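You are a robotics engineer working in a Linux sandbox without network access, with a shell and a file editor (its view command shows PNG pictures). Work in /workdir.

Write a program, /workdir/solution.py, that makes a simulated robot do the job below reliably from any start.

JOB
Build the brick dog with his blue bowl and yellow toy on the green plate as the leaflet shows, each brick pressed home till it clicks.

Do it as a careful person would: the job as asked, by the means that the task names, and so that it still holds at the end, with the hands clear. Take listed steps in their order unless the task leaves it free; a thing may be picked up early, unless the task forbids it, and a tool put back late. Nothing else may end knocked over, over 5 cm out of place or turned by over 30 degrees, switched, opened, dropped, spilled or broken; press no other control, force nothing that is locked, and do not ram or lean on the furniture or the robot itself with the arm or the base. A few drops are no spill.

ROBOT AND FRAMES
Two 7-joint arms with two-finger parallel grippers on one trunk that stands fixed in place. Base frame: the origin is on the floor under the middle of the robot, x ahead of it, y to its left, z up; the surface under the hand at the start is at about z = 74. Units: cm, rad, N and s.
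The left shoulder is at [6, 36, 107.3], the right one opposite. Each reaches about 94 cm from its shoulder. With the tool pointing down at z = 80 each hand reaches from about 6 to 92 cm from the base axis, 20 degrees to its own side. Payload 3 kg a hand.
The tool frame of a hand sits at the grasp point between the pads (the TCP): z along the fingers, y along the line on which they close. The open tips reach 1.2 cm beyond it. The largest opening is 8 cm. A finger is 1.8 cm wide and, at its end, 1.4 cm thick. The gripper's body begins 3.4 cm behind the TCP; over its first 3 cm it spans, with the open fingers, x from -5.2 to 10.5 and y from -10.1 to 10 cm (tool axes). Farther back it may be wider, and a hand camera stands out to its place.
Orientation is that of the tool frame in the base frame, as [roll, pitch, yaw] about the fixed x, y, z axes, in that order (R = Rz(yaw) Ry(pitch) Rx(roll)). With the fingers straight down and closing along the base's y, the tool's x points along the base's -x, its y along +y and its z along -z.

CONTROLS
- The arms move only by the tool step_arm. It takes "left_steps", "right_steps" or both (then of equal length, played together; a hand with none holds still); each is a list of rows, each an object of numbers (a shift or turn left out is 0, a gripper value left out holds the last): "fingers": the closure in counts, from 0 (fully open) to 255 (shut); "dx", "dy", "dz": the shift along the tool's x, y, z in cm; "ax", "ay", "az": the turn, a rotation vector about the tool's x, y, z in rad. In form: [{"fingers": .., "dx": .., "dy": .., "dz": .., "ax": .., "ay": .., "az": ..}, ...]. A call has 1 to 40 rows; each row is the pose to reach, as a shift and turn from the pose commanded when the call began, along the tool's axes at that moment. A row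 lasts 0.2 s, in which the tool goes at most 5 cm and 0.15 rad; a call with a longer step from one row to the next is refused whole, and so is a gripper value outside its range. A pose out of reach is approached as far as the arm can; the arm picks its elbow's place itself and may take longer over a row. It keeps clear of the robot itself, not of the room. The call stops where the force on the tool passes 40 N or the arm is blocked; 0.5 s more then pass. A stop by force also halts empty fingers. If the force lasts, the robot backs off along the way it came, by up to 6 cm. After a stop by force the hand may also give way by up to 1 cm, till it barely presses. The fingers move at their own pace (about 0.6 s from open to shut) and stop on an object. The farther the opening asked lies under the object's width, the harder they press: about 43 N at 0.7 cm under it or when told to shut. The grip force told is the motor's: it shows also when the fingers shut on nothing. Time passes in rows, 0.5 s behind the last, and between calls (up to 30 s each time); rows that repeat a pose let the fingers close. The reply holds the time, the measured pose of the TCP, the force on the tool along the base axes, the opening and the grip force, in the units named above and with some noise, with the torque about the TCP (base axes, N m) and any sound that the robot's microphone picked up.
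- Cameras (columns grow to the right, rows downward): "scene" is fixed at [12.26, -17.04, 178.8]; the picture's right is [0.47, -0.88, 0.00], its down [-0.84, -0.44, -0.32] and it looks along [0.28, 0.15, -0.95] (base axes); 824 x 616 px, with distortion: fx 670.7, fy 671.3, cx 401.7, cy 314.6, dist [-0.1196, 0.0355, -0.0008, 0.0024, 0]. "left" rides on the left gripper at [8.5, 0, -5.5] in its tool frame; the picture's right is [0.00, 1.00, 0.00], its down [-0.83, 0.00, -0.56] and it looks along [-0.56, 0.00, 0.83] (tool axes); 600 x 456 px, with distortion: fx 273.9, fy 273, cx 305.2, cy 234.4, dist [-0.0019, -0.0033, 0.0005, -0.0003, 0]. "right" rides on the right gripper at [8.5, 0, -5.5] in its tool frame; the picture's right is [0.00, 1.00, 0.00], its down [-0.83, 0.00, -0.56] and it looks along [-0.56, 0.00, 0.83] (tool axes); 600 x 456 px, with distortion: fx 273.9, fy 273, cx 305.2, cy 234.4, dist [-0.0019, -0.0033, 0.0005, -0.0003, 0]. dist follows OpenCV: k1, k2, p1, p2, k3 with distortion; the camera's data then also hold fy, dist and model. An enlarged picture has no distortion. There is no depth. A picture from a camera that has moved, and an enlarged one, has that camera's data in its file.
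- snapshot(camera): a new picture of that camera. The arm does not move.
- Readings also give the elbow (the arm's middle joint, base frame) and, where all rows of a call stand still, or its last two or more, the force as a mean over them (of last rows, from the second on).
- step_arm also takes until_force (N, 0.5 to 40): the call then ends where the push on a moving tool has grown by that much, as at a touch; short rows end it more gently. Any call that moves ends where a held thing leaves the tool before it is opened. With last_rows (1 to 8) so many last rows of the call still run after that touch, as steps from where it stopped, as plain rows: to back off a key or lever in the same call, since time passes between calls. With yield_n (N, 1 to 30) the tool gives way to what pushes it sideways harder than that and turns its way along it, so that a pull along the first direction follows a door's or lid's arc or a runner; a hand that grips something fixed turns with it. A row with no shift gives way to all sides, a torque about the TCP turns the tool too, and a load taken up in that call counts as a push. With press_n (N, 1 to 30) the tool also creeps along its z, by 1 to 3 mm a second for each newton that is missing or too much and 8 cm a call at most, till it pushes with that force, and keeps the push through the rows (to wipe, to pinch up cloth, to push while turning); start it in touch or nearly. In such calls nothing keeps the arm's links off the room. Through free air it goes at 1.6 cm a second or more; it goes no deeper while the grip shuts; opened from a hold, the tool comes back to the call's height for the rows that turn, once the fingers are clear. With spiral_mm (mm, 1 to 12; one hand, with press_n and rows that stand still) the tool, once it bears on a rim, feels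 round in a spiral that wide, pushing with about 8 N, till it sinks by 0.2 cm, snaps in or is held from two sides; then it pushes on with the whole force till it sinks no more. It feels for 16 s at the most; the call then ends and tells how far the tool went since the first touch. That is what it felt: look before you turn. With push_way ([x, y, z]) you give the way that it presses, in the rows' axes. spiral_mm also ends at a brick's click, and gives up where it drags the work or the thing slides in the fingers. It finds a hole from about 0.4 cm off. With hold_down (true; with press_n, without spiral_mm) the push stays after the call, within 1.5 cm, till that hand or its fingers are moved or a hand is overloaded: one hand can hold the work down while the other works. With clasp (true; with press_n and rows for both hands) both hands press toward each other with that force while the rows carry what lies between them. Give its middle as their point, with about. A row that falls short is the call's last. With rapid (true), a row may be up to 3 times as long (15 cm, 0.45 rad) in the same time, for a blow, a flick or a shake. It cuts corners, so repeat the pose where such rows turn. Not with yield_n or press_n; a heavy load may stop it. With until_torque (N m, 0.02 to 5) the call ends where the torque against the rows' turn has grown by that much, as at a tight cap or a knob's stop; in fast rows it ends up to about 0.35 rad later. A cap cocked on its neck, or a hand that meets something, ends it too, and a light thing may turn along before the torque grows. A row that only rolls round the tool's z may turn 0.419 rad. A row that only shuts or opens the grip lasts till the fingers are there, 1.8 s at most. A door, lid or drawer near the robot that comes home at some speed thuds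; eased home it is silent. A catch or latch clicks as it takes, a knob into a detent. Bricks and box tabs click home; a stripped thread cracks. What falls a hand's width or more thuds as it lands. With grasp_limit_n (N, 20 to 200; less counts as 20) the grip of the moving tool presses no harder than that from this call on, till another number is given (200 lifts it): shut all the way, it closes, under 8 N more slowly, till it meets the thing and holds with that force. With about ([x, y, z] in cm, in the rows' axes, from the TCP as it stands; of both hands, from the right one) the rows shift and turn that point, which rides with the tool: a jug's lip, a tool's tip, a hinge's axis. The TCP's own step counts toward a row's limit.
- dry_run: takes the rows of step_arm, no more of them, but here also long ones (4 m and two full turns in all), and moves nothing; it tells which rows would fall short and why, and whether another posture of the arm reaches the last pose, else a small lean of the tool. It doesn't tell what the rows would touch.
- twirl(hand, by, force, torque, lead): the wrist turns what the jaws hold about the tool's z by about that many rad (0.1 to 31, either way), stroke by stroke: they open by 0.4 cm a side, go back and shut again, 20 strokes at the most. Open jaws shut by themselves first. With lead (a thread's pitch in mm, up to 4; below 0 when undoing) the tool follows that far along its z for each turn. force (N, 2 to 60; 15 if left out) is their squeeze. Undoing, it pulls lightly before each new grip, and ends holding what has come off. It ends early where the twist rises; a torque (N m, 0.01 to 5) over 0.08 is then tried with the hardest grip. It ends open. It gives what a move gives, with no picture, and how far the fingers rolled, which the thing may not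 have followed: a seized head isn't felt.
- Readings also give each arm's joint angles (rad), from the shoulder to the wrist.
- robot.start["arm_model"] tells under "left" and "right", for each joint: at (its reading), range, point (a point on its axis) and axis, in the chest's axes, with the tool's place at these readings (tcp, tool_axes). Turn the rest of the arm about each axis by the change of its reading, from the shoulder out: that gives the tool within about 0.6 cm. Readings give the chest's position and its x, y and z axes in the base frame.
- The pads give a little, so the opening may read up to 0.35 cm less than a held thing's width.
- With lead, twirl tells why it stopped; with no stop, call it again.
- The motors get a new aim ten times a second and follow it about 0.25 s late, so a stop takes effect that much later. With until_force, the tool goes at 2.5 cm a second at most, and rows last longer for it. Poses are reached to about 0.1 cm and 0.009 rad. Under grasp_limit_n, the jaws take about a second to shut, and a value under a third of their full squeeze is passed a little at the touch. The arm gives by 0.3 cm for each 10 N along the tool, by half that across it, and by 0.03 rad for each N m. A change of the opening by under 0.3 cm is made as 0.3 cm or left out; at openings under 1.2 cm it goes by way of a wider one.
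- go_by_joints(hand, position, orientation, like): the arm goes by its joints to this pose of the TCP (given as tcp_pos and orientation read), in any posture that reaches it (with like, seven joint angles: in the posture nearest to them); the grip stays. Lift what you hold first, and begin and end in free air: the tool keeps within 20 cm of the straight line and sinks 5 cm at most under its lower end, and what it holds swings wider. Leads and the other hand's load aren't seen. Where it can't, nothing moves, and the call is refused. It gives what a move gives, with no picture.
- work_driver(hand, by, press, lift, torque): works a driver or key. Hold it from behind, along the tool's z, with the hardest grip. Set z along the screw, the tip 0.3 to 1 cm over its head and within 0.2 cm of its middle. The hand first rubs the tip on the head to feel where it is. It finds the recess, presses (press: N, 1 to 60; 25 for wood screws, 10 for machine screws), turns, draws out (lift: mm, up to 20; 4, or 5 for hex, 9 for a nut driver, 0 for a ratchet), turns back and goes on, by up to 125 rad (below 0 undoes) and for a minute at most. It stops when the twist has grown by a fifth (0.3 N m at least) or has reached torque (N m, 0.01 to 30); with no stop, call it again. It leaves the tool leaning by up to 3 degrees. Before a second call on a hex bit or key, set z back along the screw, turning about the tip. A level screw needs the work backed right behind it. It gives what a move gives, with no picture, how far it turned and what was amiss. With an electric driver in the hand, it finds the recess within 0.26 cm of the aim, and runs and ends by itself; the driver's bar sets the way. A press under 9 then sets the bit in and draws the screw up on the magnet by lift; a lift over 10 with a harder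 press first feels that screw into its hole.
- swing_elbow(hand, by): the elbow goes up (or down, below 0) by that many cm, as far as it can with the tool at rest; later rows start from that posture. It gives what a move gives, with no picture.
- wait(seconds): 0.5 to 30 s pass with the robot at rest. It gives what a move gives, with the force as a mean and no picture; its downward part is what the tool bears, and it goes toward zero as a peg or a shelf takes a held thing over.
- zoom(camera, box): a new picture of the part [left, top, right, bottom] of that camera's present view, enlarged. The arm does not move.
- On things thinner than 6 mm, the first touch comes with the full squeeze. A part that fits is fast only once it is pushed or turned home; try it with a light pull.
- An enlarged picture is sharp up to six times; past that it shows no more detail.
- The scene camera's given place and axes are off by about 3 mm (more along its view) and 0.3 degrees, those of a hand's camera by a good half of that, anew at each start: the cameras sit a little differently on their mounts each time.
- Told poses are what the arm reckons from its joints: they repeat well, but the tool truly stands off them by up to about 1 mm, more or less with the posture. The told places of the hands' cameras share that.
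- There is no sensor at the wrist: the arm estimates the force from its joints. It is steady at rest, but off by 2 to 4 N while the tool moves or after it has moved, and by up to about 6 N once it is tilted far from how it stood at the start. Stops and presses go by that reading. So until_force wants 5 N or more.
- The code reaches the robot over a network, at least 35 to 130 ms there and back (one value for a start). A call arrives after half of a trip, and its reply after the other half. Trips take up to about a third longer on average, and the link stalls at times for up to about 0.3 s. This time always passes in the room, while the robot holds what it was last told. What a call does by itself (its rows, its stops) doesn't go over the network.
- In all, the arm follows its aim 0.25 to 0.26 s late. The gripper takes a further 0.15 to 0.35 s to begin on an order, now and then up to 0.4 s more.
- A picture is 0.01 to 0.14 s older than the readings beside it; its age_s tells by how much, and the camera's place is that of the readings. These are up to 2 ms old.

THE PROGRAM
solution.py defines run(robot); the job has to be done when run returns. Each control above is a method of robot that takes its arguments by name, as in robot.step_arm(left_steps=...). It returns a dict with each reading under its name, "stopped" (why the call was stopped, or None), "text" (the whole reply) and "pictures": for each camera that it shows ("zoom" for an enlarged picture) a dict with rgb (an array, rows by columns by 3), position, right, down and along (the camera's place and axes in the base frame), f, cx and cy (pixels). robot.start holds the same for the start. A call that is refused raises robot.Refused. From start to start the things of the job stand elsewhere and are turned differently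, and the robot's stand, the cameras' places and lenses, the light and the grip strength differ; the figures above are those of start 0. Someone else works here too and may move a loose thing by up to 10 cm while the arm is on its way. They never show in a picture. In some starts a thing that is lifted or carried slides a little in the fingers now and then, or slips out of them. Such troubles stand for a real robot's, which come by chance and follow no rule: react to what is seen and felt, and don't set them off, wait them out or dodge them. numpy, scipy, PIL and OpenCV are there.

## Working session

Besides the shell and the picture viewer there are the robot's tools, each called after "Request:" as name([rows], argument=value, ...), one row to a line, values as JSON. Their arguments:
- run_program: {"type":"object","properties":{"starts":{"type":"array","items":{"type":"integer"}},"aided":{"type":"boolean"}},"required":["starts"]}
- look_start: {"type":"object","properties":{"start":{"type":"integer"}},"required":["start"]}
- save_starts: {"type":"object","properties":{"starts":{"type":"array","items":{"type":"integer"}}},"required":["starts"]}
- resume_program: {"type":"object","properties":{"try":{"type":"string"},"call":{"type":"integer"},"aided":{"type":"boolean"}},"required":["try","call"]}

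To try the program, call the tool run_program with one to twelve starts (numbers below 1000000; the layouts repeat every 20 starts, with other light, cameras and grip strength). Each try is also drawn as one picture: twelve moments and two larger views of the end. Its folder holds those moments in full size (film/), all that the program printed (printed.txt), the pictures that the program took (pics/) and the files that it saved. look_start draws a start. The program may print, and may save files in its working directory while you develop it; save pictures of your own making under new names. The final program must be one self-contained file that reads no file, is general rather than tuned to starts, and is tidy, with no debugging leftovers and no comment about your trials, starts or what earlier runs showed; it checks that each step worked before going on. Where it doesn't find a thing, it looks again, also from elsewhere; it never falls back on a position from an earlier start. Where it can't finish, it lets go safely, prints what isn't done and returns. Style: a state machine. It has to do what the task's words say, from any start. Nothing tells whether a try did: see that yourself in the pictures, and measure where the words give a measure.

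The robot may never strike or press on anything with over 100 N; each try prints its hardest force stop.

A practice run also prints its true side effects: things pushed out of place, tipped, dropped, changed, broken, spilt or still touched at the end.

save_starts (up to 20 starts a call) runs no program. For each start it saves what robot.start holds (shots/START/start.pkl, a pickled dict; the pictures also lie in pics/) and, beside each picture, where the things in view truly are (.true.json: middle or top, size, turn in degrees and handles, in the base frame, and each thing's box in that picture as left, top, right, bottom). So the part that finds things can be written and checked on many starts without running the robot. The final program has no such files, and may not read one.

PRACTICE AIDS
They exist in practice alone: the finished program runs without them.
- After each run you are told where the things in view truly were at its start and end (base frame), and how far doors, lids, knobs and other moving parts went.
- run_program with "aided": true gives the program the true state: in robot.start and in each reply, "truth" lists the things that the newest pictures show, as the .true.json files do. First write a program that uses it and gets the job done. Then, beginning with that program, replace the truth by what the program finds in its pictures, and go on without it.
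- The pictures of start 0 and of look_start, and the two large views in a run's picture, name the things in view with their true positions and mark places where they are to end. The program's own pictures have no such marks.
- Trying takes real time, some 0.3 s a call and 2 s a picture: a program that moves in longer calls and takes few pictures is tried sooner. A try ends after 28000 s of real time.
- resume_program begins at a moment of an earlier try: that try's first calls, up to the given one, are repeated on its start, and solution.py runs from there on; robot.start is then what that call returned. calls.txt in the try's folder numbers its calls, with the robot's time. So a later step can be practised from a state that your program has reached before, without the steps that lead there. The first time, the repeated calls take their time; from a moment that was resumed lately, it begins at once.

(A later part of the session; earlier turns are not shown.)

```bash
cd /workdir && cat src/a_base.py src/g_arm.py
```

```text
"""Builds the brick dog, his bowl and his toy on the green plate.

Lengths are in cm, angles in rad, forces in N. Poses are 4x4 matrices.
"""
from collections import Counter, namedtuple
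from contextlib import suppress
from enum import Enum, auto
from functools import lru_cache
from itertools import product

import cv2
import numpy as np
from scipy.ndimage import distance_transform_edt
from scipy.spatial import KDTree
from scipy.spatial.transform import Rotation

# ---------------------------------------------------------------- the kit and the leaflet

TABLE = 74.0
PITCH = 1.6
BRICK, PLATE = 1.92, 0.64
PLAY = 0.04
STUD_HEIGHT, STUD_RADIUS, HOLE_RADIUS = 0.425, 0.47, 0.289
WALL, TUBE_RADIUS = 0.29, 0.65

# A kind of part: its studs along the dog, its studs across him and its height.
Kind = namedtuple("Kind", "colour along across height")
# A part in the model: its first column and row on the plate, and the height of its underside.
Step = namedtuple("Step", "kind column row level")

BASE = Step(Kind("green", 12, 6, PLATE), 0, 0, 0.0)
STEPS = (
    Step(Kind("white", 2, 2, BRICK), 1, 2, PLATE),
    Step(Kind("white", 2, 2, BRICK), 7, 2, PLATE),
    Step(Kind("yellow", 2, 2, BRICK), 10, 0, PLATE),
    Step(Kind("blue", 2, 2, BRICK), 10, 4, PLATE),
    Step(Kind("orange", 2, 2, PLATE), 10, 4, PLATE + BRICK),
    Step(Kind("brown", 8, 2, PLATE), 1, 2, PLATE + BRICK),
    Step(Kind("brown", 4, 2, BRICK), 1, 2, 2 * PLATE + BRICK),
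    Step(Kind("white", 2, 2, BRICK), 5, 2, 2 * PLATE + BRICK),
    Step(Kind("brown", 2, 2, BRICK), 7, 2, 2 * PLATE + BRICK),
    Step(Kind("black", 2, 2, PLATE), 3, 2, 2 * PLATE + 2 * BRICK),
    Step(Kind("red", 2, 2, PLATE), 7, 2, 2 * PLATE + 2 * BRICK),
    Step(Kind("brown", 1, 2, BRICK), 1, 2, 2 * PLATE + 2 * BRICK),
    Step(Kind("beige", 3, 2, BRICK), 7, 2, 3 * PLATE + 2 * BRICK),
    Step(Kind("white", 1, 2, PLATE), 1, 2, 2 * PLATE + 3 * BRICK),
    Step(Kind("black", 1, 2, PLATE), 9, 2, 3 * PLATE + 3 * BRICK),
    Step(Kind("brown", 2, 2, BRICK), 7, 2, 3 * PLATE + 3 * BRICK),
    Step(Kind("black", 1, 2, BRICK), 7, 2, 3 * PLATE + 4 * BRICK),
)
# The nose sits on the snout's overhang, so a hard push on it levers the snout off.
SNOUT, NOSE = 12, 14
KINDS = tuple(dict.fromkeys(step.kind for step in STEPS))


def name_of(kind):
    small, large = sorted((kind.along, kind.across))
    return f"{kind.colour} {small}x{large} {'brick' if kind.height == BRICK else 'plate'}"


def size_of(kind):
    return np.array([kind.along * PITCH - PLAY, kind.across * PITCH - PLAY, kind.height])


def box_of(kind):
    """The lowest and the highest corner of a part, without its studs."""
    return size_of(kind) * [-0.5, -0.5, 0], size_of(kind) * [0.5, 0.5, 1]


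def seat_of(step):
    """The middle of the part's underside, from the middle of the green plate's underside."""
    return np.array([(step.column + (step.kind.along - BASE.kind.along) / 2) * PITCH,
                     (step.row + (step.kind.across - BASE.kind.across) / 2) * PITCH, step.level])


# ---------------------------------------------------------------- poses

def pose_of(position=(0, 0, 0), turn=(0, 0, 0)):
    pose = np.eye(4)
    pose[:3, :3] = Rotation.from_rotvec(turn).as_matrix()
    pose[:3, 3] = position
    return pose


def flat_pose(x, y, z, yaw):
    return pose_of((x, y, z), (0, 0, yaw))


def inverse(pose):
    result = np.eye(4)
    result[:3, :3] = pose[:3, :3].T
    result[:3, 3] = -pose[:3, :3].T @ pose[:3, 3]
    return result


def apply(pose, points):
    return np.asarray(points) @ pose[:3, :3].T + pose[:3, 3]


def offset(origin, pose):
    """The shift and the turn that lead from one pose to another, in the axes of the first."""
    relative = inverse(origin) @ pose
    return np.r_[relative[:3, 3], Rotation.from_matrix(relative[:3, :3]).as_rotvec()]


def moved(pose, change):
    return pose @ pose_of(change[:3], change[3:])


def shifted(pose, shift):
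    return pose_of(shift) @ pose


def raised(pose, height):
    return shifted(pose, (0, 0, height))


def distance(pose, other):
    return float(np.linalg.norm(pose[:3, 3] - other[:3, 3]))


def yaw_of(pose):
    return float(np.arctan2(pose[1, 0], pose[0, 0]))


def levelled(pose):
    return flat_pose(*pose[:2, 3], TABLE, yaw_of(pose))


def hand_pose(position, heading, lean=0.0):
    """The tool pointing down, its camera looking along the heading; a lean above 0 lifts the camera."""
    return pose_of(position, (0, 0, heading)) @ pose_of(turn=(0, np.pi + lean, 0))


def heading_of(tool):
    return float(np.arctan2(-tool[0, 1], tool[1, 1]))


def wrap(angle, period=2 * np.pi):
    return (angle + period / 2) % period - period / 2


def corners_of(low, high):
    return np.array([[x, y, z] for x in (low[0], high[0]) for y in (low[1], high[1])
                     for z in (low[2], high[2])], float)


# ---------------------------------------------------------------- the arms

SHOULDERS = {"left": np.array([6.0, 36.0]), "right": np.array([6.0, -36.0])}
WRIST_MIDDLE = {"left": -0.8, "right": 0.8}
WRIST_RANGE, WRIST_HEIGHT = 2.7, 20.7
ROW_SHIFT, ROW_TURN = 3.8, 0.135
# The arm's stiffness in N/cm times its reach in cm, and how far it swerves outward for each cm that it gives.
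STIFFNESS, SWERVE = 1120.0, 0.25
TOUCH = 9.0
# Nearer to the shoulder than this, a hand at the shoulder's height forces the elbow aside.
ELBOW_ROOM = 32.5


class LoadLost(Exception):
    """The part is no longer in the fingers."""


class Stuck(Exception):
    """An arm does not get out of the other's way."""


def line(start, goal, step=ROW_SHIFT):
    """The poses of a straight move, one for each row."""
    change = offset(start, goal)
    count = int(np.ceil(max(np.linalg.norm(change[:3]) / step, np.linalg.norm(change[3:]) / ROW_TURN, 1e-6)))
    return [moved(start, change * (index + 1) / count) for index in range(count)]


class Arm:
    """One arm with its gripper and its camera."""

    def __init__(self, robot, side):
        self.robot, self.side, self.shoulder = robot, side, SHOULDERS[side]
        self.reply = robot.start
        # The pose last commanded, which rows count from, and the variance of what is known of its position.
        self.aim, self.doubt = self.tool, 0.05 ** 2
        self.load = self.table_tint = None
        self.sounds, self.hindered = "", False
        picture = robot.start["pictures"][side]
        self.mount = inverse(self.tool) @ camera_pose(picture)
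        self.lens = View(picture, self.mount)

    @property
    def tool(self):
        turn = Rotation.from_euler("xyz", self.reply[f"{self.side}_orientation"]).as_rotvec()
        return pose_of(self.reply[f"{self.side}_tcp_pos"], turn)

    @property
    def opening(self):
        return self.reply[f"{self.side}_opening"]

    @property
    def wound_up(self):
        """Whether it has met the end of a joint, or its hand is empty and the elbow has swung far round."""
        return self.hindered or not self.load and abs(self.reply[f"{self.side}_joint angles"][2]) > 0.9

    def height_over(self, pose):
        return self.tool[2, 3] - pose[2, 3]

    def points(self):
        """Points all over the hand and what it holds, in the tool's frame."""
        points = hand_points(self.opening)
        if self.load:
            points = np.r_[points, apply(self.load.pose, part_points(self.load.kind))]
        return points

    # ---- reach

    def bearing(self, place):
        return np.arctan2(place[..., 1] - self.shoulder[1], place[..., 0] - self.shoulder[0])

    def wrist_turn(self, tool):
        """How far the last joint stands from the middle of its range."""
        return wrap(heading_of(tool) - self.bearing(tool[:3, 3] - WRIST_HEIGHT * tool[:3, 2]) - WRIST_MIDDLE[self.side])

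    def strain(self, tool):
        """A cost for how near the pose lies to the arm's limits; infinite beyond them."""
        radius = np.linalg.norm((tool[:3, 3] - WRIST_HEIGHT * tool[:3, 2])[:2] - self.shoulder)
        turn = abs(self.wrist_turn(tool))
        if not 25.5 < radius < 79 or turn > WRIST_RANGE:
            return np.inf
        cramped = max(0, 36 - radius) * max(0, abs(wrap(self.wrist_turn(tool) + WRIST_MIDDLE[self.side])) - 2.0)
        return 0.7 * max(0, 31 - radius) + 0.5 * max(0, radius - 68) + 3 * max(0, turn - 2.3) + 0.4 * cramped

    def with_elbow_room(self, tool):
        outward = tool[:2, 3] - self.shoulder
        return shifted(tool, (*(outward * max(0, ELBOW_ROOM / np.linalg.norm(outward) - 1)), 0))

    def reaches(self, poses):
        return "fall short" not in self.robot.dry_run(**{f"{self.side}_steps": self._rows(poses)})["text"]

    # ---- moves

    def _rows(self, poses, opening=None):
        rows = [dict(zip(("dx", "dy", "dz", "ax", "ay", "az"), map(float, offset(self.aim, pose)))) for pose in poses]
        if opening is not None:
            for row in rows:
                row["fingers"] = round(255 * (1 - opening / 8))
        return rows

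    def play(self, poses, opening=None, pushing=False, **options):
        """Goes through the poses, one to a row. Tells whether it got to the last."""
        for first in range(0, len(poses), 20):
            part = poses[first:first + 20]
            self.reply = self.robot.step_arm(**{f"{self.side}_steps": self._rows(part, opening)}, **options)
            self.sounds += str(self.reply.get("heard") or "")
            self.doubt += (0.003 * distance(self.aim, part[-1])) ** 2 + 0.008 ** 2
            self.aim = part[-1]
            error = offset(self.aim, self.tool)
            astray = not pushing and (np.linalg.norm(error[:3]) > 0.8 or np.linalg.norm(error[3:]) > 0.05)
            failed = self.reply["stopped"] or astray
            if failed:
                self.aim, self.doubt = self.tool, 0.05 ** 2
            if self.load and opening is None:
                self._check_grip()
            if failed:
                return False
            if not pushing:
                gain = self.doubt / (self.doubt + 0.03 ** 2)
                self.aim = moved(self.aim, error * np.repeat((gain, 0.2), 3))
                self.doubt *= 1 - gain
        return True

    def _check_grip(self):
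        if "left the tool" in str(self.reply["stopped"]) and self.opening > 0.5:
            self.reply = self.robot.wait(seconds=1.0)
        if self.opening <= 0.5:
            kind, self.load = self.load.kind, None
            raise LoadLost(kind)

    def go(self, goal, step=ROW_SHIFT, opening=None):
        return self.play(line(self.aim, goal, step) + [goal], opening)

    def feel(self, goal, step=0.45):
        """Goes straight to the goal, slowly, and stops at a touch."""
        return self.play(line(self.aim, goal, step), until_force=TOUCH)

    def circle_lightly(self, home):
        """Rests the load on the studs and moves it round a little, so that it finds its way onto them."""
        self.play([raised(home, height) for height in (0.5, 0.25, 0.25)], pushing=True)
        light = raised(home, self.height_over(home) - 0.1)
        ring = [shifted(light, 0.14 * spoke) for spoke in circle(8)]
        self.play(ring + ring[:1] + [light] * 2, pushing=True)

    def bear_down(self, home, force, height):
        """Pushes straight down with about that force, from a touch so high over the pose."""
        outward = home[:2, 3] - self.shoulder
        reach = np.linalg.norm(outward)
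        first, last = self.aim[2, 3] - home[2, 3], height - force * reach / STIFFNESS
        poses = [shifted(home, (*(-SWERVE * max(0, min(height, 0.35) - level) * outward / reach), level))
                 for level in np.linspace(first, last, int(abs(first - last) / 0.2) + 2)[1:]]
        self.play(poses + poses[-1:], pushing=True)

    def set_fingers(self, opening):
        self.play([self.aim], opening)

    def travel(self, goal, room, opening=None):
        """Goes to the goal over whatever is in the way."""
        routes = [self._route(goal, room, bow) for bow in ((0, 9, 18) if room.leaflet is not None else (0,))]
        self.hindered = not self.play(min(routes, key=len), opening)
        return not self.hindered

    def unwind(self, goal):
        """Goes to the goal by the joints, into a posture like the one that the arm began in, if there is a way."""
        with suppress(self.robot.Refused):
            self.reply = self.robot.go_by_joints(hand=self.side, position=goal[:3, 3].tolist(),
                                                 orientation=Rotation.from_matrix(goal[:3, :3]).as_euler("xyz").tolist(),
                                                 like=list(self.robot.start[f"{self.side}_joint angles"]))
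        self.aim, self.doubt, self.hindered = self.tool, 0.05 ** 2, False
        if self.load:
            self._check_grip()

    def _route(self, goal, room, bow):
        """The rows of a way that bows away from the leaflet by so much and rises as far as it has to."""
        start = self.aim
        shares = np.linspace(0, 1, 48)
        places = start[:2, 3] + np.outer(shares, goal[:2, 3] - start[:2, 3])
        if bow:
            places -= bow * np.outer(np.minimum(1, 4 * np.minimum(shares, 1 - shares)), room.leaflet[:2, 0])
            shares = np.clip(2 * shares - 0.5, 0, 1)
        radii = np.linalg.norm(places - self.shoulder, axis=1, keepdims=True)
        places = self.shoulder + (places - self.shoulder) * np.maximum(1, min(31, radii[0, 0], radii[-1, 0]) / radii)
        bearings = self.bearing(places)
        turn = wrap(heading_of(goal) - bearings[-1] - WRIST_MIDDLE[self.side])
        turn -= wrap(heading_of(start) - bearings[0] - WRIST_MIDDLE[self.side])
        headings = heading_of(start) + bearings - bearings[0] + shares * turn
        first, last = (pose_of(turn=(0, 0, -heading_of(pose))) @ shifted(pose, -pose[:3, 3]) for pose in (start, goal))
        poses = [flat_pose(*place, 0, heading) @ moved(first, share * offset(first, last))
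                 for place, heading, share in zip(places, headings, shares)]
        relief, points = Relief(room, places, room.built if room.model is not None else None), self.points()
        needed = np.array([1.2 - relief.gaps(apply(pose, points), 1.6).min() for pose in poses])
        needed = np.maximum(needed, min(start[2, 3], goal[2, 3]))
        needed[0], needed[-1] = max(needed[0], start[2, 3]), max(needed[-1], goal[2, 3])
        lengths = np.array([max(distance(a, b) / ROW_SHIFT, np.linalg.norm(offset(a, b)[3:]) / ROW_TURN)
                            for a, b in zip(poses, poses[1:])])
        marks = np.r_[0, np.cumsum(lengths)]
        heights = (needed - 0.6 * ROW_SHIFT * np.abs(marks[:, None] - marks)).max(1)
        poses = [raised(pose, height) for pose, height in zip(poses, heights)]
        rows = line(start, poses[0]) + [poses[0]] if heights[0] > start[2, 3] + 0.5 else []
        for mark in np.linspace(0, marks[-1], int(np.ceil(marks[-1] + 1e-6)) + 1)[1:]:
            index = min(np.searchsorted(marks, mark, "right") - 1, len(lengths) - 1)
            share = (mark - marks[index]) / max(lengths[index], 1e-9)
            pose = moved(poses[index], share * offset(poses[index], poses[index + 1]))
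            rows += line(rows[-1] if rows else start, pose, 4.8)
        return rows + ([poses[-1]] + line(poses[-1], goal) if heights[-1] > goal[2, 3] + 0.01 else []) + [goal]

    # ---- pictures

    def view(self, points=None):
        """A new picture, enlarged round the points if any are given."""
        if points is None:
            picture = self.robot.snapshot(camera=self.side)["pictures"][self.side]
        else:
            picture = self.robot.zoom(camera=self.side, box=self._box_round(points))["pictures"]["zoom"]
        view = View(picture, self.tool @ self.mount)
        view.tool = self.tool
        return view

    def close_up(self):
        """An enlarged picture of the load alone, wherever it has slid."""
        return self.view(apply(self.tool, np.r_[self.load.outline, self.load.outline + [0, 0, 0.8]]))

    def view_of_load(self):
        """An enlarged picture of the load and of what lies round it."""
        part = apply(self.tool, self.load.outline)
        return self.view(np.concatenate([part + shift for shift in 1.5 * circle(4)]))

    def _box_round(self, points):
        self.lens.pose = self.tool @ self.mount
        size = self.lens.size
        pixels = np.clip(self.lens.project(points), 0, size)
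        low, high = pixels.min(0), pixels.max(0)
        half = size / 2 * np.clip(((high - low + 30) / size).max(), 0.2, 1)
        middle = np.clip((low + high) / 2, half, size - half)
        return [int(round(value)) for value in (*(middle - half), *(middle + half))]

    def block_hand(self, view):
        """Masks out the hand and what it holds."""
        for box in finger_boxes(self.opening):
            view.block(apply(view.tool, box))
        if self.load:
            view.block(apply(view.tool, self.load.outline), int(0.15 * view.scale_at(view.tool[:3, 3])) + 1)
        return view

    def learn_camera(self, seen, true, share=0.5):
        """Where a thing is seen off its true pose, the camera sits off its place: this takes out a share of that.

        Gives the pose in which the thing is seen now.
        """
        before, camera = self.mount, self.tool @ self.mount
        self.mount = moved(before, share * offset(camera, true @ inverse(seen) @ camera))
        if self.load:
            self.load = self.load._replace(pose=self.mount @ inverse(before) @ self.load.pose)
        return self.tool @ self.mount @ inverse(camera) @ seen
```

```bash
cd /workdir && sed -n 1,345p src/i_job.py
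```

```text
# ---------------------------------------------------------------- the job

class State(Enum):
    SURVEY = auto()
    CALIBRATE = auto()
    TAKE_STOCK = auto()
    CHOOSE = auto()
    SEARCH = auto()
    RECOVER = auto()
    SCAN = auto()
    APPROACH = auto()
    GRASP = auto()
    CARRY = auto()
    HAND_OVER = auto()
    SET_DOWN = auto()
    ALIGN = auto()
    PRESS = auto()
    RESEAT = auto()
    FIRM_UP = auto()
    VERIFY = auto()
    FINISH = auto()
    GIVE_UP = auto()
    DONE = auto()


class SceneChanged(Exception):
    """The plate or the leaflet is not where it was."""


# What the reckoning raises when a picture holds nothing that it can work with.
UNREADABLE = (ValueError, IndexError, ZeroDivisionError, cv2.error)
# Where the left hand surveys the table from, as x, y, z and heading; the right hand stands opposite.
OUTER_VIEWS = ((36, 54, 108, 0.0), (42, 50, 110, -0.5), (34, 58, 106, 0.3))
INNER_VIEWS = ((36, 18, 108, 0.0), (41, 22, 112, 0.3), (33, 24, 106, -0.35))
PATIENCE = 70
HARDEST = 33.0
# How far, along the camera's way, the tries to press a part home stand off the measured seat.
DITHER = (0.0, 0.0, 0.09, -0.09)


class Job:
    def __init__(self, robot):
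        self.robot = robot
        self.arms = [Arm(robot, side) for side in SHOULDERS]
        self.room = Room()
        self.arm = self.thing = self.grasp_plan = self.quarter = None
        # The kind of part that has fallen, the tool poses that did not work out, and the steps to press on again.
        self.lost, self.refused, self.loose = None, [], []
        self.tries = Counter()
        self.calibrated, self.trouble = False, ""

    def run(self):
        state = State.SURVEY
        while state is not State.DONE:
            self.tries["states"] += 1
            if self.tries["states"] == PATIENCE:
                state = self.fail("too many tries")
            state = self.attend(state)

    def attend(self, state):
        try:
            return getattr(self, state.name.lower())()
        except (SceneChanged, self.robot.Refused, *UNREADABLE):
            return State.DONE if state is State.GIVE_UP else State.SURVEY
        except LoadLost as loss:
            self.lost = loss.args[0]
            print(f"The {name_of(self.lost)} has slipped out of the fingers.")
            return State.DONE if state is State.GIVE_UP else State.RECOVER
        except Stuck as trouble:
            return State.DONE if state is State.GIVE_UP else self.fail(str(trouble))

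    def fail(self, trouble):
        self.trouble = trouble
        return State.GIVE_UP

    @property
    def step(self):
        return STEPS[self.room.built]

    # ---- looking

    def tints(self, arm, points=None):
        view = arm.block_hand(arm.view(points))
        self.room.block_surroundings(view)
        return Tints(view, arm.table_tint)

    def look(self, arm, kind=None):
        """Brings the map up to date with all that the hand's camera shows."""
        tints = self.tints(arm)
        if self.tries["survey"] < 2 and has_moved(tints, self.room.model, self.room.built):
            self.follow_model(arm, tints)
        for patch, scale in self.room.unexplained(tints):
            lump = lump_of(tints.view, patch)
            if patch.sum() > 150 * scale ** 2 or self.room.inset(lump.centre) < 1.0:
                continue
            if tints.view.shows_whole(patch):
                self.examine(arm, lump, kind)
            else:
                self.room.add(lump)

    def examine(self, arm, thing, kind=None):
        """What an enlarged picture shows in the thing's place. A part of the given kind is looked for in any tilt."""
        room = self.room
        margin = 1.8 + (max(0, size_of(kind).max() - np.ptp(thing.outline, axis=0).max()) if kind and not thing.placed else 0)
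        tints = self.tints(arm, np.concatenate([thing.outline + shift for shift in margin * circle(4)]))
        wanted = tints.view.silhouette(thing.outline) > 0
        found = room.read(tints, wanted)
        there = best_of([part for part in found if np.linalg.norm((part.centre - thing.centre)[:2]) < 2.5], 0)
        plain = there and there.upright and there.score > CERTAIN and not room.on_model(there)
        if kind and not (plain and (there.kind == kind or room.surplus(there.kind) <= 0)):
            suspects = [thing, *(part for part in found if part is there or part.score < CERTAIN)]
            fallen = room.fallen(tints, kind, wanted, suspects)
            if fallen and (there is None or fallen.score > there.score + 0.04):
                room.things = [other for other in room.things if other not in suspects]
                room.add(fallen)
                return [fallen]
        return found

    def follow_model(self, arm, tints):
        """Finds the model anew in the hand's present view, enlarged if it is far off."""
        room = self.room
        outline = model_shape(room.built).outline
        fit = find_model(tints, room.built, room.model)
        if fit is not None and tints.view.scale_at(fit.pose[:3, 3]) < 11:
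            tints = self.tints(arm, apply(fit.pose, outline * 1.15))
            fit = find_model(tints, room.built, fit.pose) or fit
        if fit is None:
            raise SceneChanged
        if distance(fit.pose, room.model) > 1 and tints.view.shows(tints.view.project(apply(fit.pose, outline))).mean() < 0.55:
            raise SceneChanged
        room.model = fit.pose

    def measure_load(self, view=None):
        """Finds out how the part sits in the fingers. Tells whether the picture shows that plainly."""
        arm = self.arm
        view = view or arm.close_up()
        fit = fit_load(view, arm.load)
        if fit.support > 0.5:
            arm.load = arm.load._replace(pose=inverse(view.tool) @ fit.pose)
        if fit.support > 0.75 and arm.load.ready:
            arm.learn_camera(fit.pose, shifted(fit.pose, -arm.load.pose[1, 3] * view.tool[:3, 1]))
            view.pose = view.tool @ arm.mount
        return fit.support > 0.5

    def sight(self):
        """Measures the part and the model in the same pictures. Tells whether both are where they were thought."""
        arm, room = self.arm, self.room
        close = arm.view_of_load()
        if not self.measure_load(close) or not arm.load.ready:
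            return False
        fit = fit_model([arm.block_hand(view) for view in (close, arm.view())], room.built, room.model, 0.2)
        if fit.support < 0.45:
            return False
        before, room.model = room.model, fit.pose
        return distance(before, room.model) < 0.45

    def sight_model(self, arm, heading):
        """The model's fit as the hand's camera sees it from close by, looking along the heading."""
        room, way = self.room, np.array([np.cos(heading), np.sin(heading), 0])
        inward = np.r_[arm.shoulder - room.model[:2, 3], 0]
        inward *= max(0, 1 - 68 / np.linalg.norm(inward))
        self.hover(arm, arm.with_elbow_room(hand_pose(room.model[:3, 3] + inward - 2 * way + [0, 0, 11], heading)))
        self.follow_model(arm, self.tints(arm))
        view = arm.block_hand(arm.view(apply(room.model, model_shape(room.built).outline * 1.1)))
        return fit_freely(view, room.built, room.model)

    # ---- moving

    def lookout(self, arm, views, round_=0):
        x, y, z, heading = views[round_ % len(views)]
        side = np.sign(arm.shoulder[1])
        return hand_pose((x, side * y, z), side * heading)

    def hover(self, arm, tool, opening=None):
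        """Takes the hand to that pose, or as far over it as it takes to be clear of everything."""
        points = hand_points(opening) if opening else arm.points()
        lack = -Relief(self.room, tool[:3, 3], self.room.built).gaps(apply(tool, points), 1.2).min()
        return arm.travel(raised(tool, max(0, lack + 0.5)), self.room, opening)

    def is_refused(self, arm, tool):
        return any(arm is other and np.abs(offset(pose, tool) * np.repeat((0.1, 1), 3)).max() < 0.12
                   for other, pose in self.refused)

    def park(self, arm):
        """Takes the hand to its own side of the table, and unwinds the arm if need be. Tells whether it got there."""
        pose, wound_up = self.lookout(arm, OUTER_VIEWS), arm.wound_up
        if distance(arm.aim, pose) > 1 and not arm.travel(pose, self.room):
            arm.go(raised(arm.with_elbow_room(arm.aim), max(0, TABLE + 20 - arm.aim[2, 3])))
        if wound_up or arm.wound_up:
            arm.unwind(pose)
        return distance(arm.aim, pose) < 3

    def stand_at(self, views, round_):
        for arm in sorted(self.arms, key=lambda arm: arm is not self.arm):
            if arm.wound_up:
                self.park(arm)
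            if not arm.travel(self.lookout(arm, views, round_), self.room) and not self.park(arm):
                raise Stuck(f"the {arm.side} arm is stuck")

    def take_over(self, arm):
        """Gives the table to one arm; the other waits at its side."""
        for other in sorted(self.arms, key=lambda other: other is not self.arm):
            if other is not arm and not self.park(other):
                raise Stuck(f"the {other.side} arm is stuck")
        self.arm = arm
        if arm and arm.hindered:
            self.park(arm)

    def let_go(self, spare):
        arm = self.arm
        arm.set_fingers(min(8.0, arm.opening + 0.13 + spare))
        arm.load = None

    def lift_off(self):
        """Lifts the load off the model. Where it has caught on the studs and takes them along, it is set back."""
        arm, room, start = self.arm, self.room, self.arm.aim
        underside = (arm.tool @ arm.load.pose)[:3, 3]
        arm.go(raised(start, 0.8), 0.3)
        caught = has_risen(arm.block_hand(arm.view_of_load()), room.model, room.built, underside, 0.8)
        arm.go(raised(start, 0 if caught else 4.0), 0.3 if caught else 1.4)
        return not caught

    # ---- states

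    def survey(self):
        """Finds the table, the leaflet and the plate from four places."""
        room, round_ = self.room, self.tries["survey"]
        self.tries["survey"] += 1
        if round_ > 4:
            return self.fail("looking over the table again has not helped")
        all_tints = []
        for views in (OUTER_VIEWS, INNER_VIEWS):
            self.stand_at(views, round_)
            for arm in self.arms:
                all_tints.append(Tints(arm.block_hand(arm.view())))
                arm.table_tint = all_tints[-1].table_tint
        plan = Plan(all_tints)
        room.table, leaflet = plan.table(), plan.leaflet()
        room.leaflet = room.leaflet if leaflet is None else leaflet
        for tints in all_tints:
            room.block_surroundings(tints.view)
        by_green = sorted((Tints(tints.view) for tints in all_tints), key=lambda tints: -tints.of("green").sum())
        fit = find_model(by_green[0], room.built) or find_model(by_green[1], room.built)
        if fit is None or room.leaflet is None and round_ < 2:
            return State.SURVEY
        room.model = fit.pose
        return State.TAKE_STOCK if self.calibrated else State.CALIBRATE

    def calibrate(self):
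        """Finds how the cameras sit: from opposite sides the plate is seen off its place by as much either way."""
        room = self.room
        self.tries["calibrate"] += 1
        self.calibrated = self.tries["calibrate"] > 1
        for arm in sorted(self.arms, key=lambda arm: arm is self.builder()):
            self.take_over(arm)
            bearing = arm.bearing(room.model[:3, 3])
            first, second = (self.sight_model(arm, bearing + turn) for turn in (np.pi / 2, -np.pi / 2))
            if distance(first.pose, second.pose) < 1.5 and abs(first.pose[2, 3] - second.pose[2, 3]) < 0.3:
                true = flat_pose(*(first.pose + second.pose)[:2, 3] / 2, TABLE, yaw_of(second.pose))
                room.model = arm.learn_camera(second.pose, true, 1.0)
        self.calibrated = True
        return State.TAKE_STOCK

    def take_stock(self):
        """Finds the loose parts."""
        for views in (INNER_VIEWS, OUTER_VIEWS):
            self.stand_at(views, self.tries["survey"] - 1)
            for arm in self.arms:
                self.look(arm)
        return State.CARRY if self.arm and self.arm.load else State.CHOOSE

    def choose(self):
        """Picks the part for the next step, or first one that is in the way or that the growing dog would shut in."""
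        room = self.room
        if room.built == len(STEPS):
            return State.FINISH
        wanted = [thing for thing in room.things if thing.kind == self.step.kind]
        for things in ([thing for thing in room.things if thing.kind and room.on_model(thing)], self.shut_in(), wanted):
            options = [(grasp, thing) for thing in things if thing.placed for grasp in [self.best_grasp(thing)] if grasp]
            if options:
                self.grasp_plan, self.thing = min(options, key=lambda option: option[0].cost + 0.02 * distance(
                    option[1].pose, room.model))
                return State.APPROACH
        return State.SEARCH

    def shut_in(self):
        """The parts that are easy to take now but will not be once the next part is on the model."""
        room = self.room
        for thing in room.things:
            later = [count for count in range(room.built + 1, len(STEPS)) if STEPS[count].kind == thing.kind]
            if thing.upright and later and thing.kind != self.step.kind and distance(thing.pose, room.model) < 22:
                now, soon, then = (min((grasp.cost for grasp in grasps(room, self.arms, thing, count, 0)), default=99)
                                   for count in (room.built, room.built + 1, later[-1]))
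                if then > 5 and soon > max(now + 1, 2.5):
                    yield thing

    def best_grasp(self, thing):
        best = None
        for variety in (0, 1, 2) if thing.upright else (2,):
            found = []
            for grasp in grasps(self.room, self.arms, thing, self.room.built, variety, self.is_refused):
                relay = grasp.load.ready and thing.kind == self.step.kind and not self.can_seat(grasp.arm, grasp.load)
                turn = abs(grasp.arm.wrist_turn(grasp.tool) - grasp.arm.wrist_turn(grasp.arm.aim))
                found.append(grasp._replace(cost=grasp.cost + DETOUR * relay + 0.15 * turn + 0.3 * (grasp.arm is not self.arm)))
            best = min(found, key=lambda grasp: grasp.cost, default=None)
            if best and (best.cost < 5 or variety):
                break
        return best

    def can_seat(self, arm, load):
        ways = seatings(self.room, arm, load)
        return bool(ways) and (ways[0][0] < 3.5 or arm is self.builder())

    def builder(self):
        """The arm that gets at the plate best."""
        return min(self.arms, key=lambda arm: abs(np.linalg.norm(self.room.model[:2, 3] - arm.shoulder) - 48))

    def search(self):
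        """Looks for the part that is needed: closely at all that is in doubt, on the model, and over the whole table."""
        room, kind = self.room, self.step.kind
        doubtful = [thing for thing in room.things
                    if not thing.inspected and (not thing.upright or not thing.placed or room.surplus(thing.kind) > 0)]
        if not doubtful:
            if self.tries["scan"] < 4:
                self.lost = kind
                return State.SCAN
            if self.tries["survey"] > 3:
                return self.fail(f"no {name_of(kind)} is to be had")
            room.things, self.tries["scan"] = [], 0
            self.refused.clear()
            return State.SURVEY
        thing = max(doubtful, key=lambda thing: (thing.kind == kind, room.inset(thing.centre) > 2.5))
        thing.inspected = True
        places = [hand_pose(thing.centre * [1, 1, 0] - 3 * way + [0, 0, max(TABLE + 12, thing.centre[2] + 8)],
                            np.arctan2(way[1], way[0])) for way in circle(8)]
        if self.look_from(places, thing):
            for found in self.examine(self.arm, thing, kind):
                found.inspected = True
        return State.CHOOSE

    def look_from(self, places, thing=None):
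        """Looks from the handiest of these poses that shows the thing. Tells whether one was in reach."""
        def cost(option):
            arm, tool = option
            hidden = self.room.hidden_share(thing, (tool @ arm.mount)[:3, 3]) if thing else 0
```

```bash
cd /workdir && sed -n 346,668p src/i_job.py
```

```text
            return arm.strain(tool) + (arm is not self.arm) + 0.1 * abs(arm.wrist_turn(tool)) + 8 * hidden

        arm, tool = min(product(self.arms, places), key=cost)
        if arm.strain(tool) == np.inf:
            return False
        self.take_over(arm)
        self.hover(arm, tool)
        self.look(arm)
        return True

    def recover(self):
        """Looks for a part that has fallen or has been moved, on the table round the hand."""
        arm, room = self.arm, self.room
        known = room.surplus(self.lost)
        self.tries["scan"] = 0
        self.hang_down()
        above = hand_pose((*arm.aim[:2, 3], TABLE + 18), heading_of(arm.aim))
        self.take_over(arm)
        self.hover(arm, arm.with_elbow_room(above))
        self.look(arm, self.lost)
        return State.CHOOSE if room.surplus(self.lost) > known else State.SCAN

    def scan(self):
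        """Looks for a fallen part on and round the model, from one side after another."""
        room, turn = self.room, (1, 3, 0, 2)[self.tries["scan"]] * np.pi / 2
        self.tries["scan"] += 1
        known = room.surplus(self.lost)
        if self.look_from([hand_pose((*room.model[:2, 3], TABLE + 17), yaw_of(room.model) + turn)]):
            tints = self.tints(self.arm, apply(room.model, model_shape(room.built).outline * 1.3))
            room.model = fit_model([tints.view], room.built, room.model, 0.3).pose
            part = room.fallen(tints, self.lost, tints.filled, [thing for thing in room.things if not thing.placed])
            if part and not any(thing.placed and distance(thing.pose, part.pose) < 2 for thing in room.things):
                room.add(part)
                part.inspected = False
                return State.CHOOSE
        return State.CHOOSE if room.surplus(self.lost) > known or self.tries["scan"] == 4 else State.SCAN

    def approach(self):
        """Brings the hand over the part and looks at it closely."""
        plan, thing = self.grasp_plan, self.thing
        self.take_over(plan.arm)
        if plan.arm.wound_up and distance(plan.arm.aim, plan.tool) > 12:
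            self.park(plan.arm)
        above = hand_pose(plan.tool[:3, 3] + [0, 0, HOVER], heading_of(plan.tool))
        if not self.hover(plan.arm, plan.arm.with_elbow_room(above), plan.opening):
            self.refused.append((plan.arm, plan.tool))
            return State.CHOOSE
        self.look(plan.arm)
        if thing in self.room.things and self.room.hidden_share(thing, (plan.arm.tool @ plan.arm.mount)[:3, 3]) > 0.35:
            return State.GRASP
        found = [other for other in self.examine(plan.arm, thing, thing.kind) if other.kind == thing.kind and other.placed]
        if not found:
            if thing in self.room.things:
                self.room.things.remove(thing)
            self.refused.append((plan.arm, plan.tool))
            self.lost = thing.kind
            return State.RECOVER if self.room.surplus(thing.kind) < 0 else State.CHOOSE
        self.thing = min(found, key=lambda other: distance(other.pose, thing.pose))
        self.thing.inspected = True
        self.grasp_plan = self.best_grasp(self.thing)
        if self.grasp_plan is None:
            return State.CHOOSE
        near = self.grasp_plan.arm is plan.arm and distance(plan.tool, self.grasp_plan.tool) < 1.5
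        if near and abs(wrap(heading_of(self.grasp_plan.tool) - heading_of(plan.tool))) < 0.35:
            return State.GRASP
        self.tries["approach"] += 1
        return State.GRASP if self.tries["approach"] % 3 == 0 else State.APPROACH

    def grasp(self):
        """Goes down on the part, takes it and makes sure that it came along."""
        plan, room = self.grasp_plan, self.room
        arm, closing = plan.arm, plan.tool[:3, 1]
        over = shifted(plan.tool, 3 * ([0, 0, 1] - closing[2] * closing))
        top = raised(over, HOVER - 4)
        self.take_over(arm)
        there = distance(arm.aim, top) < 2.5 and np.linalg.norm(offset(arm.aim, top)[3:]) < 0.35
        if not (there or self.hover(arm, top, plan.opening)) or not arm.reaches([over, plan.tool]):
            self.refused.append((arm, plan.tool))
            return State.CHOOSE
        arm.play(line(arm.aim, top) + line(top, over, 1.5), plan.opening)
        arm.feel(plan.tool)
        if distance(arm.tool, plan.tool) < 0.3:
            arm.set_fingers(0.0)
        squared = plan.load._replace(pose=squared_up(plan.load.pose))
        if not squared.width - 0.45 < arm.opening < plan.load.width + 0.1:
            arm.set_fingers(plan.opening)
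            arm.play(line(arm.aim, over, 1.5) + line(over, top))
            self.tries["missed"] += 1
            if self.tries["missed"] > 1:
                self.refused.append((arm, plan.tool))
            if self.thing.upright and not room.on_model(self.thing):
                return State.APPROACH
            self.thing.score, self.thing.inspected = 0.0, False
            return State.SEARCH
        room.things.remove(self.thing)
        arm.load = squared if arm.opening < squared.width else plan.load
        if not room.on_model(self.thing):
            arm.go(raised(over, 1.0), 1.4)
        elif not self.lift_off():
            seat = apply(room.model, seat_of(self.step))
            if self.thing.kind == self.step.kind and np.linalg.norm(self.thing.pose[:3, 3] - seat) < 0.8:
                return self.release(False)
            self.let_go(RELEASE)
            arm.go(top)
            return self.fail(f"the {name_of(self.thing.kind)} is stuck on the wrong studs")
        view = arm.close_up()
        if not self.measure_load(view):
            return State.SET_DOWN
        arm.load = arm.load._replace(kind=kind_seen(Tints(view, arm.table_tint), arm.load))
        return State.CARRY

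    def carry(self):
        """Takes the part over its seat, unless it cannot go straight onto the model."""
        arm, room = self.arm, self.room
        self.take_over(arm)
        if arm.load.upside_down:
            return State.HAND_OVER
        if arm.load.kind != self.step.kind or not arm.load.ready or not self.can_seat(arm, arm.load):
            return State.SET_DOWN
        self.quarter = seatings(room, arm, arm.load)[0][1]
        if not arm.travel(raised(self.seated(), 6.0), room):
            self.tries["carry"] += 1
            return State.CARRY if self.tries["carry"] % 2 else State.SET_DOWN
        before = room.model
        self.follow_model(arm, self.tints(arm))
        if distance(before, room.model) > 1.5 or abs(wrap(yaw_of(before) - yaw_of(room.model))) > 0.2:
            self.look(arm)
            return State.CARRY
        room.model = arm.learn_camera(room.model, levelled(room.model))
        return State.ALIGN

    def seated(self):
        """The tool's pose with the part on its seat."""
        return seat_pose(self.room.model, self.step, self.quarter) @ inverse(self.arm.load.pose)

    def hand_over(self):
        """Turns a part over: the other hand takes it from the side of its studs."""
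        giver, taker = sorted(self.arms, key=lambda arm: arm is not self.arm)
        ways = handovers(giver, taker)
        if not ways:
            return State.SET_DOWN
        give, plan = ways[0]
        held = inverse(give @ giver.load.pose) @ plan.tool
        for arm, tool, opening in ((giver, give, None), (taker, moved(plan.tool, (0, 0, -APART, 0, 0, 0)), plan.opening)):
            arm.travel(hanging(arm, tool), self.room, opening)
            if not arm.reaches(line(arm.aim, tool)[-40:]) or not arm.go(tool):
                self.hang_down()
                return State.SET_DOWN
        self.measure_load()
        take = giver.tool @ giver.load.pose @ held
        taker.go(moved(take, (0, 0, -3, 0, 0, 0)), 1.5)
        if taker.feel(take):
            taker.set_fingers(0.0)
        if abs(taker.opening - plan.load.width) < 0.45:
            self.let_go(1.6)
            self.arm, taker.load = taker, plan.load
        else:
            taker.set_fingers(plan.opening)
        self.hang_down()
        return State.CARRY if self.arm is taker and self.measure_load() else State.SET_DOWN

    def hang_down(self):
        """Draws back the hands that point at each other, the empty one first, and points them down again."""
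        for arm in sorted(self.arms, key=lambda arm: arm.load is not None):
            if arm.aim[2, 2] > -0.6:
                back = moved(arm.aim, (0, 0, -APART, 0, 0, 0))
                down = hand_pose(hanging(arm, back)[:3, 3], heading_of(hanging(arm, back)))
                arm.play(line(arm.aim, back, 1.5) + line(back, down) + [down])

    def set_down(self):
        """Puts the part on a free spot of the table, as upright as it can."""
        arm, room = self.arm, self.room
        self.take_over(arm)
        tool = free_spot(room, arm, self.builder(), self.is_refused)
        if tool is None:
            return self.fail("no free spot on the table")
        if not arm.travel(raised(tool, 5.0), room) or not arm.reaches([tool]):
            self.refused.append((arm, tool))
            return State.SET_DOWN
        self.look(arm)
        self.measure_load()
        spot = free_spot(room, arm, self.builder(), self.is_refused)
        if spot is None or distance(spot, tool) > 1.5 or np.linalg.norm(offset(spot, tool)[3:]) > 0.3:
            return State.SET_DOWN
        arm.go(raised(spot, 2.8))
        arm.feel(raised(spot, 0.05))
        pose = arm.tool @ arm.load.pose
        room.add(part_at(arm.load.kind, levelled(pose) if arm.load.rights_itself else pose))
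        self.let_go(1.6)
        arm.go(raised(arm.aim, HOVER), 2.4)
        return State.CHOOSE

    def align(self):
        """Holds the part just over the studs and measures it against the model."""
        arm, room = self.arm, self.room
        self.tries["align"] += 1
        if not self.measure_load() or not arm.load.ready or self.tries["align"] % 5 == 0:
            return State.SET_DOWN
        goal = shifted(self.seated(), 0.3 * room.model[:3, :3] @ sidestep(room.built) + [0, 0, 1.1])
        if arm.aim[2, 3] > goal[2, 3] + 2.5:
            arm.go(raised(goal, 2.0), 1.2)
        if not arm.feel(goal) or not self.sight():
            return State.CARRY if self.lift_off() else self.release(False)
        if arm.height_over(self.seated()) < 0.7:
            arm.go(raised(arm.aim, 1.0))
            return State.ALIGN
        return State.PRESS

    def press(self):
        """Sets the part on its studs and presses it home."""
        arm = self.arm
        seated = moved(self.seated(), (DITHER[self.tries["press"] % len(DITHER)], 0, 0, 0, 0, 0))
        self.tries["press"] += 1
        arm.sounds = ""
        arm.go(raised(seated, 0.7), 0.2)
        arm.circle_lightly(seated)
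        height = self.press_home(seated, self.room.built, arm.height_over(seated))
        if "pop" in arm.sounds and self.room.built == NOSE:
            self.loose = [SNOUT]
        if "click" in arm.sounds and height < 0.2:
            return self.release("pop" not in arm.sounds)
        return State.RESEAT

    def press_home(self, home, count, height):
        """Presses down on that step's part from a touch at that height, no harder than its studs call for.

        Gives the height at which the part is left.
        """
        arm = self.arm
        force, stalls = 2.5 + 3.0 * len(studs_under(count)), 0
        while stalls < 2 and "pop" not in arm.sounds and not ("click" in arm.sounds and height < 0.2):
            arm.bear_down(home, min(HARDEST, 1.25 * force) if stalls and count != NOSE else force, height)
            before, height = height, arm.height_over(home)
            stalls += before - height < 0.06 or height < -0.3
        arm.play([raised(home, height - 0.03)] * 2, pushing=True)
        return height

    def release(self, firm):
        """Leaves the part on its seat. Unless it is known to be firm, it is to be pressed on again."""
        if self.loose or not firm:
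            self.loose.append(self.room.built)
        self.let_go(RELEASE)
        self.arm.go(raised(self.arm.aim, HOVER), 2.4)
        return State.FIRM_UP if self.loose else State.VERIFY

    def reseat(self):
        """The part stands on the studs. That tells its height, and with it the picture tells its place exactly."""
        arm = self.arm
        worn_out = self.tries["press"] % len(DITHER) == 0
        if not self.loose and self.sight():
            height = arm.height_over(self.seated())
            if height < 0.17:
                return self.release(False)
            if not worn_out:
                if abs(height - STUD_HEIGHT) < 0.2:
                    ray = arm.load.pose[:3, 3] - arm.mount[:3, 3]
                    arm.load = arm.load._replace(pose=shifted(arm.load.pose, 0.8 * ray * (height - STUD_HEIGHT) / ray[2]))
                arm.go(raised(arm.aim, 0.5), 0.25)
                return State.PRESS
        if not self.lift_off():
            return self.release(False)
        return State.FIRM_UP if self.loose else State.SET_DOWN if worn_out else State.CARRY

    def firm_up(self):
        """Presses on a part that has not clicked or has come loose: with the load, or else with the shut fingertips."""
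        arm, room, count = self.arm, self.room, self.loose.pop(0)
        top = studs_under(count).mean(0) + [0, 0, STEPS[count].kind.height + STUD_HEIGHT]
        if arm.load:
            home = room.model @ flat_pose(*top, self.quarter * np.pi / 2) @ inverse(arm.load.pose)
        else:
            home = hand_pose(apply(room.model, top + [0, 0, FINGERTIP]), heading_of(arm.aim))
        arm.sounds = ""
        arm.go(raised(home, HOVER - 2), opening=None if arm.load else 0.0)
        arm.go(raised(home, 1.0), 1.0)
        height = self.press_home(home, count, STUD_HEIGHT)
        if "pop" in arm.sounds and count == NOSE:
            self.loose = [SNOUT]
        arm.go(raised(home, HOVER - 2), 2.4)
        if self.loose or arm.load:
            return State.FIRM_UP if self.loose else State.CARRY
        arm.set_fingers(2 * PITCH + RELEASE)
        if count == room.built and height > 0.25 and "click" not in arm.sounds:
            self.lost = self.step.kind
            return State.RECOVER
        return State.VERIFY

    def verify(self):
        """Makes sure that the part has stayed on its seat."""
        arm, room = self.arm, self.room
        tints = self.tints(arm)
        if presence(tints.view, fit_model([tints.view], room.built, room.model, 0.3).pose, room.built) < -0.05:
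            self.lost = self.step.kind
            print(f"The {name_of(self.lost)} has not stayed on.")
            return State.RECOVER
        print(f"{room.built + 1} of {len(STEPS)}: the {name_of(self.step.kind)} is home.")
        room.built += 1
        self.tries.clear()
        self.refused.clear()
        self.follow_model(arm, tints)
        return State.CHOOSE

    def finish(self):
        self.take_over(None)
        print("The dog, his bowl and his toy are built.")
        return State.DONE

    def give_up(self):
        print(f"Not done, since {self.trouble}. Still to go on: "
              + ", ".join(name_of(step.kind) for step in STEPS[self.room.built:]) + ".")
        arm = self.arm
        for _ in range(3):
            if arm and arm.load:
                self.attend(State.SET_DOWN)
        if arm and arm.load:
            arm.feel(raised(arm.aim, TABLE - arm.aim[2, 3]))
            self.let_go(RELEASE)
            arm.go(raised(arm.aim, HOVER))
        self.take_over(None)
        return State.DONE


def run(robot):
    Job(robot).run()
```

```bash
cd /workdir && cat src/z_dev.py work/lg.sh; grep -n "" runs/034_start54/log.txt | sed -n 1,5p | cut -c1-200; wc -l runs/034_start54/log.txt
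```

```text
# ================================================================ development only
import pickle as _pk, time as _time, traceback as _tb
np.set_printoptions(precision=2, suppress=True, linewidth=200)
STOP_AT = 99
DROPS = 0.0
_log = open("log.txt", "w", buffering=1)
_S = {"n": 0, "t": 0, "state": ""}
def L(*a): print("%6.1f" % _S["t"], *a, file=_log)
_print = print
def print(*a, **k):
    if k: return _print(*a, **k)
    L('PRINT', *a)
    if 'is home' not in a[0] and 'slipped' not in a[0]: _print(*a)
def _wrap(owner, name, after):
    get = owner.get if isinstance(owner, dict) else lambda n: getattr(owner, n)
    f = get(name)
    def g(*a, **k):
        r = f(*a, **k); after(r, *a, **k); return r
    if isinstance(owner, dict): owner[name] = g
    else: setattr(owner, name, g)
def _p(T): return "[%.2f %.2f %.2f y%.1f]" % (*T[:3, 3], np.degrees(yaw_of(T)))
def _o(o): return "mm%s mrad%s" % (np.round(o[:3] * 10, 1), np.round(o[3:] * 1000).astype(int))
def _play(r, arm, poses, opening=None, pushing=False, **k):
    q = arm.reply; _S["t"] = q["t"]
    L("   ", arm.side[0], len(poses), "rows ->", np.round(poses[-1][:3, 3], 2), "h%.0f" % np.degrees(heading_of(poses[-1])), "err", _o(offset(poses[-1], arm.tool)), "F", q[arm.side + "_wrist_force"],
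      "o", arm.opening, "j%.1f/%.1f/%.1f" % tuple(q[arm.side + "_joint angles"][i] for i in (2, 4, 6)), q.get("heard") or "", q["stopped"] or "", "" if r else "FALSE", "until" if k else "")
_wrap(Arm, "play", _play)
def _view(v, arm, points=None):
    _S["n"] += 1; job = _S["job"]; room = job.room
    name = "v%03d_%d_%s%s" % (_S["n"], room.built, _S["state"], "" if points is None else "_z")
    cv2.imwrite(name + ".png", v.rgb[..., ::-1])
    _pk.dump(dict(f=v.focal, middle=v.middle, told=v.pose, correction=np.eye(4), tool=v.tool, opening=arm.opening, side=arm.side, tint=arm.table_tint,
                  load=arm.load and (tuple(arm.load.kind), arm.load.pose), built=room.built, model=room.model, table=room.table, leaflet=room.leaflet, quarter=job.quarter,
                  things=[(t.kind and tuple(t.kind), t.pose, t.outline) for t in room.things]), open(name + ".pkl", "wb"))
    L("    pic", name)
_wrap(Arm, "view", _view)
_wrap(Arm, "unwind", lambda r, arm, *a: L("    UNWIND", arm.side, arm.reply[arm.side + "_joint angles"]))
_wrap(Arm, "reaches", lambda r, *a: r or L("    dry run: falls short"))
_wrap(Arm, "learn_camera", lambda r, arm, *a: L("    mount", np.round(arm.mount[:3, 3], 2), np.round(Rotation.from_matrix(arm.mount[:3, :3]).as_rotvec() * 1000)))
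_wrap(Room, "add", lambda r, room, t: L("    +", name_of(t.kind) if t.kind else "lump %s" % np.ptp(t.outline, axis=0)[:2], _p(t.pose), "%.2f" % t.score, "" if t.upright or not t.kind else "TUMBLED up%s" % np.round(t.pose[:3, 2], 2), "" if r else "(not added)"))
_wrap(globals(), "fit_load", lambda r, view, l: L("    load", _o(offset(view.tool @ l.pose, r.pose)), "sup %.2f" % r.support, "in hand", np.round((inverse(view.tool) @ r.pose)[:3, 3], 2)))
_wrap(globals(), "fit_model", lambda r, views, n, g, reach: L("    model", _p(r.pose), _o(offset(g, r.pose)), "sup %.2f" % r.support))
_wrap(globals(), "find_model", lambda r, tints, n, known=None: L("    found", r and (_p(r.pose), "agree %.2f" % colour_agreement(tints, r.pose, n))))
_wrap(globals(), "fit_freely", lambda r, *a: L("    freely", _p(r.pose), "sup %.2f" % r.support))
_wrap(globals(), "kind_seen", lambda r, t, l: r != l.kind and L("    RECOLOURED", name_of(l.kind), name_of(r)))
_wrap(globals(), "has_risen", lambda r, *a: L("    risen", r))
_wrap(Room, "fallen", lambda r, room, tints, kind, *a: L("    fallen?", name_of(kind), r and (_p(r.pose), "up%s" % np.round(r.pose[:3, 2], 2), "%.2f" % r.score)))
_wrap(globals(), "has_moved", lambda r, *a: r and L("    MOVED"))
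def _loud(name):
    f = getattr(Job, name)
    def g(self):
        try: return f(self)
        except (self.robot.Refused, *UNREADABLE):
            L("UNREADABLE", _tb.format_exc()); _print("UNREADABLE"); raise
    setattr(Job, name, g)
for _s in State:
    if _s is not State.DONE: _loud(_s.name.lower())
_carry = Job.carry
def carry(self):
    arm, room = self.arm, self.room
    rng = _S.setdefault("rng", np.random.default_rng(int(1e4 * abs(arm.mount[0, 3] * 1e3)) % 2 ** 31))
    if DROPS and ("drop", room.built) not in _S and arm.load.ready and self.can_seat(arm, arm.load):
        _S["drop", room.built] = True
        if rng.random() < DROPS:
            self.take_over(arm)
            place = apply(room.model, (rng.uniform(-10.5, 10.5), rng.uniform(-5.5, 5.5), 0))
            tool = seat_pose(room.model, self.step, seatings(room, arm, arm.load)[0][1]) @ inverse(arm.load.pose)
            tool = hand_pose((*place[:2], TABLE + 3), heading_of(tool) + rng.uniform(-0.6, 0.6))
            way = rng.normal(size=3) * [1, 1, 0]; way *= rng.uniform(0, 3.5) / np.linalg.norm(way)
            rows = [shifted(tool, k * way) for k in range(-3, 3)]
            lack = max(-Relief(room, place, room.built).gaps(apply(p, arm.points()), 1.6).min() for p in rows)
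            rows = [raised(p, max(0, lack) + rng.uniform(0.5, 5)) for p in rows[:1]] * 1 + rows[1:]
            rows = [raised(p, rows[0][2, 3] - p[2, 3]) for p in rows]
            if max(arm.strain(p) for p in rows) < 5:
                arm.travel(rows[0], room)
                L("    DROP", name_of(arm.load.kind), "at", np.round(apply(inverse(room.model), rows[3][:3, 3]), 1), "speed %.0f" % (5 * np.linalg.norm(way)))
                kind, arm.load = arm.load.kind, None
                steps = arm._rows(rows[1:])
                for k, row in enumerate(steps):
                    if k: row["fingers"] = max(0, round(255 * (1 - (arm.opening + 1.5) / 8)))
                arm.reply = self.robot.step_arm(**{arm.side + "_steps": steps}); arm.aim = rows[-1]
                arm.set_fingers(0.0)
                raise LoadLost(kind)
    return _carry(self)
Job.carry = carry
_attend = Job.attend
def attend(self, state):
    _S["job"], _S["state"] = self, state.name
    if self.room.built >= STOP_AT: return State.DONE
    t = _time.process_time()
    L(state.name, self.room.built, name_of(self.step.kind) if self.room.built < len(STEPS) else "")
    try: new = _attend(self, state)
    except Exception:
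        L(_tb.format_exc()); raise
    if state is State.CHOOSE and new is State.APPROACH:
        g = self.grasp_plan; L("    plan", g.arm.side, name_of(g.load.kind), "cost %.1f" % g.cost, "ready", g.load.ready, "cpu %.1f" % (_time.process_time() - t))
    if state is State.TAKE_STOCK: L("    things", Counter(name_of(t.kind) if t.kind else "lump" for t in self.room.things), "leaflet", self.room.leaflet is not None and _p(self.room.leaflet))
    return new
Job.attend = attend
_run = run
def run(robot):
    if "left" not in robot.start.get("pictures", {}) or "right" not in robot.start.get("pictures", {}):
        pics = {s: robot.snapshot(camera=s) for s in SHOULDERS}
        robot.start["pictures"] = {s: pics[s]["pictures"][s] for s in SHOULDERS}
    _run(robot)
#!/bin/bash
# lg.sh run_start from,to [exclude]
sed -n "$2p" /workdir/runs/$1/log.txt | grep -v "${3:-mount\|found\|pic}" | sed 's/; the commanded pose.*got//; s/stopped in row/stop/; s/(the readings.*//; s/ rows ->//; s/err mm//; s/mrad//' | tr -s ' ' | cut -c1-${4:-135}
1:   0.0 SURVEY 0 white 2x2 brick
2:   4.2     l 17 rows -> [ 36.  54. 108.] h-0 err mm[0.4 0.  0. ] mrad[-4 -2  4] F [0.1, 0.0, 0.3] o 8.0 j-0.4/-0.3/-0.3    
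3:   5.5     r 4 rows -> [ 36. -54. 108.] h-0 err mm[-0.2  0.1 -0.3] mrad[-1 -2 -2] F [0.2, -1.1, -1.2] o 8.0 j0.0/0.0/-0.6    
4:   5.5     pic v001_0_SURVEY
5:   5.5     pic v002_0_SURVEY
1311 runs/034_start54/log.txt
```

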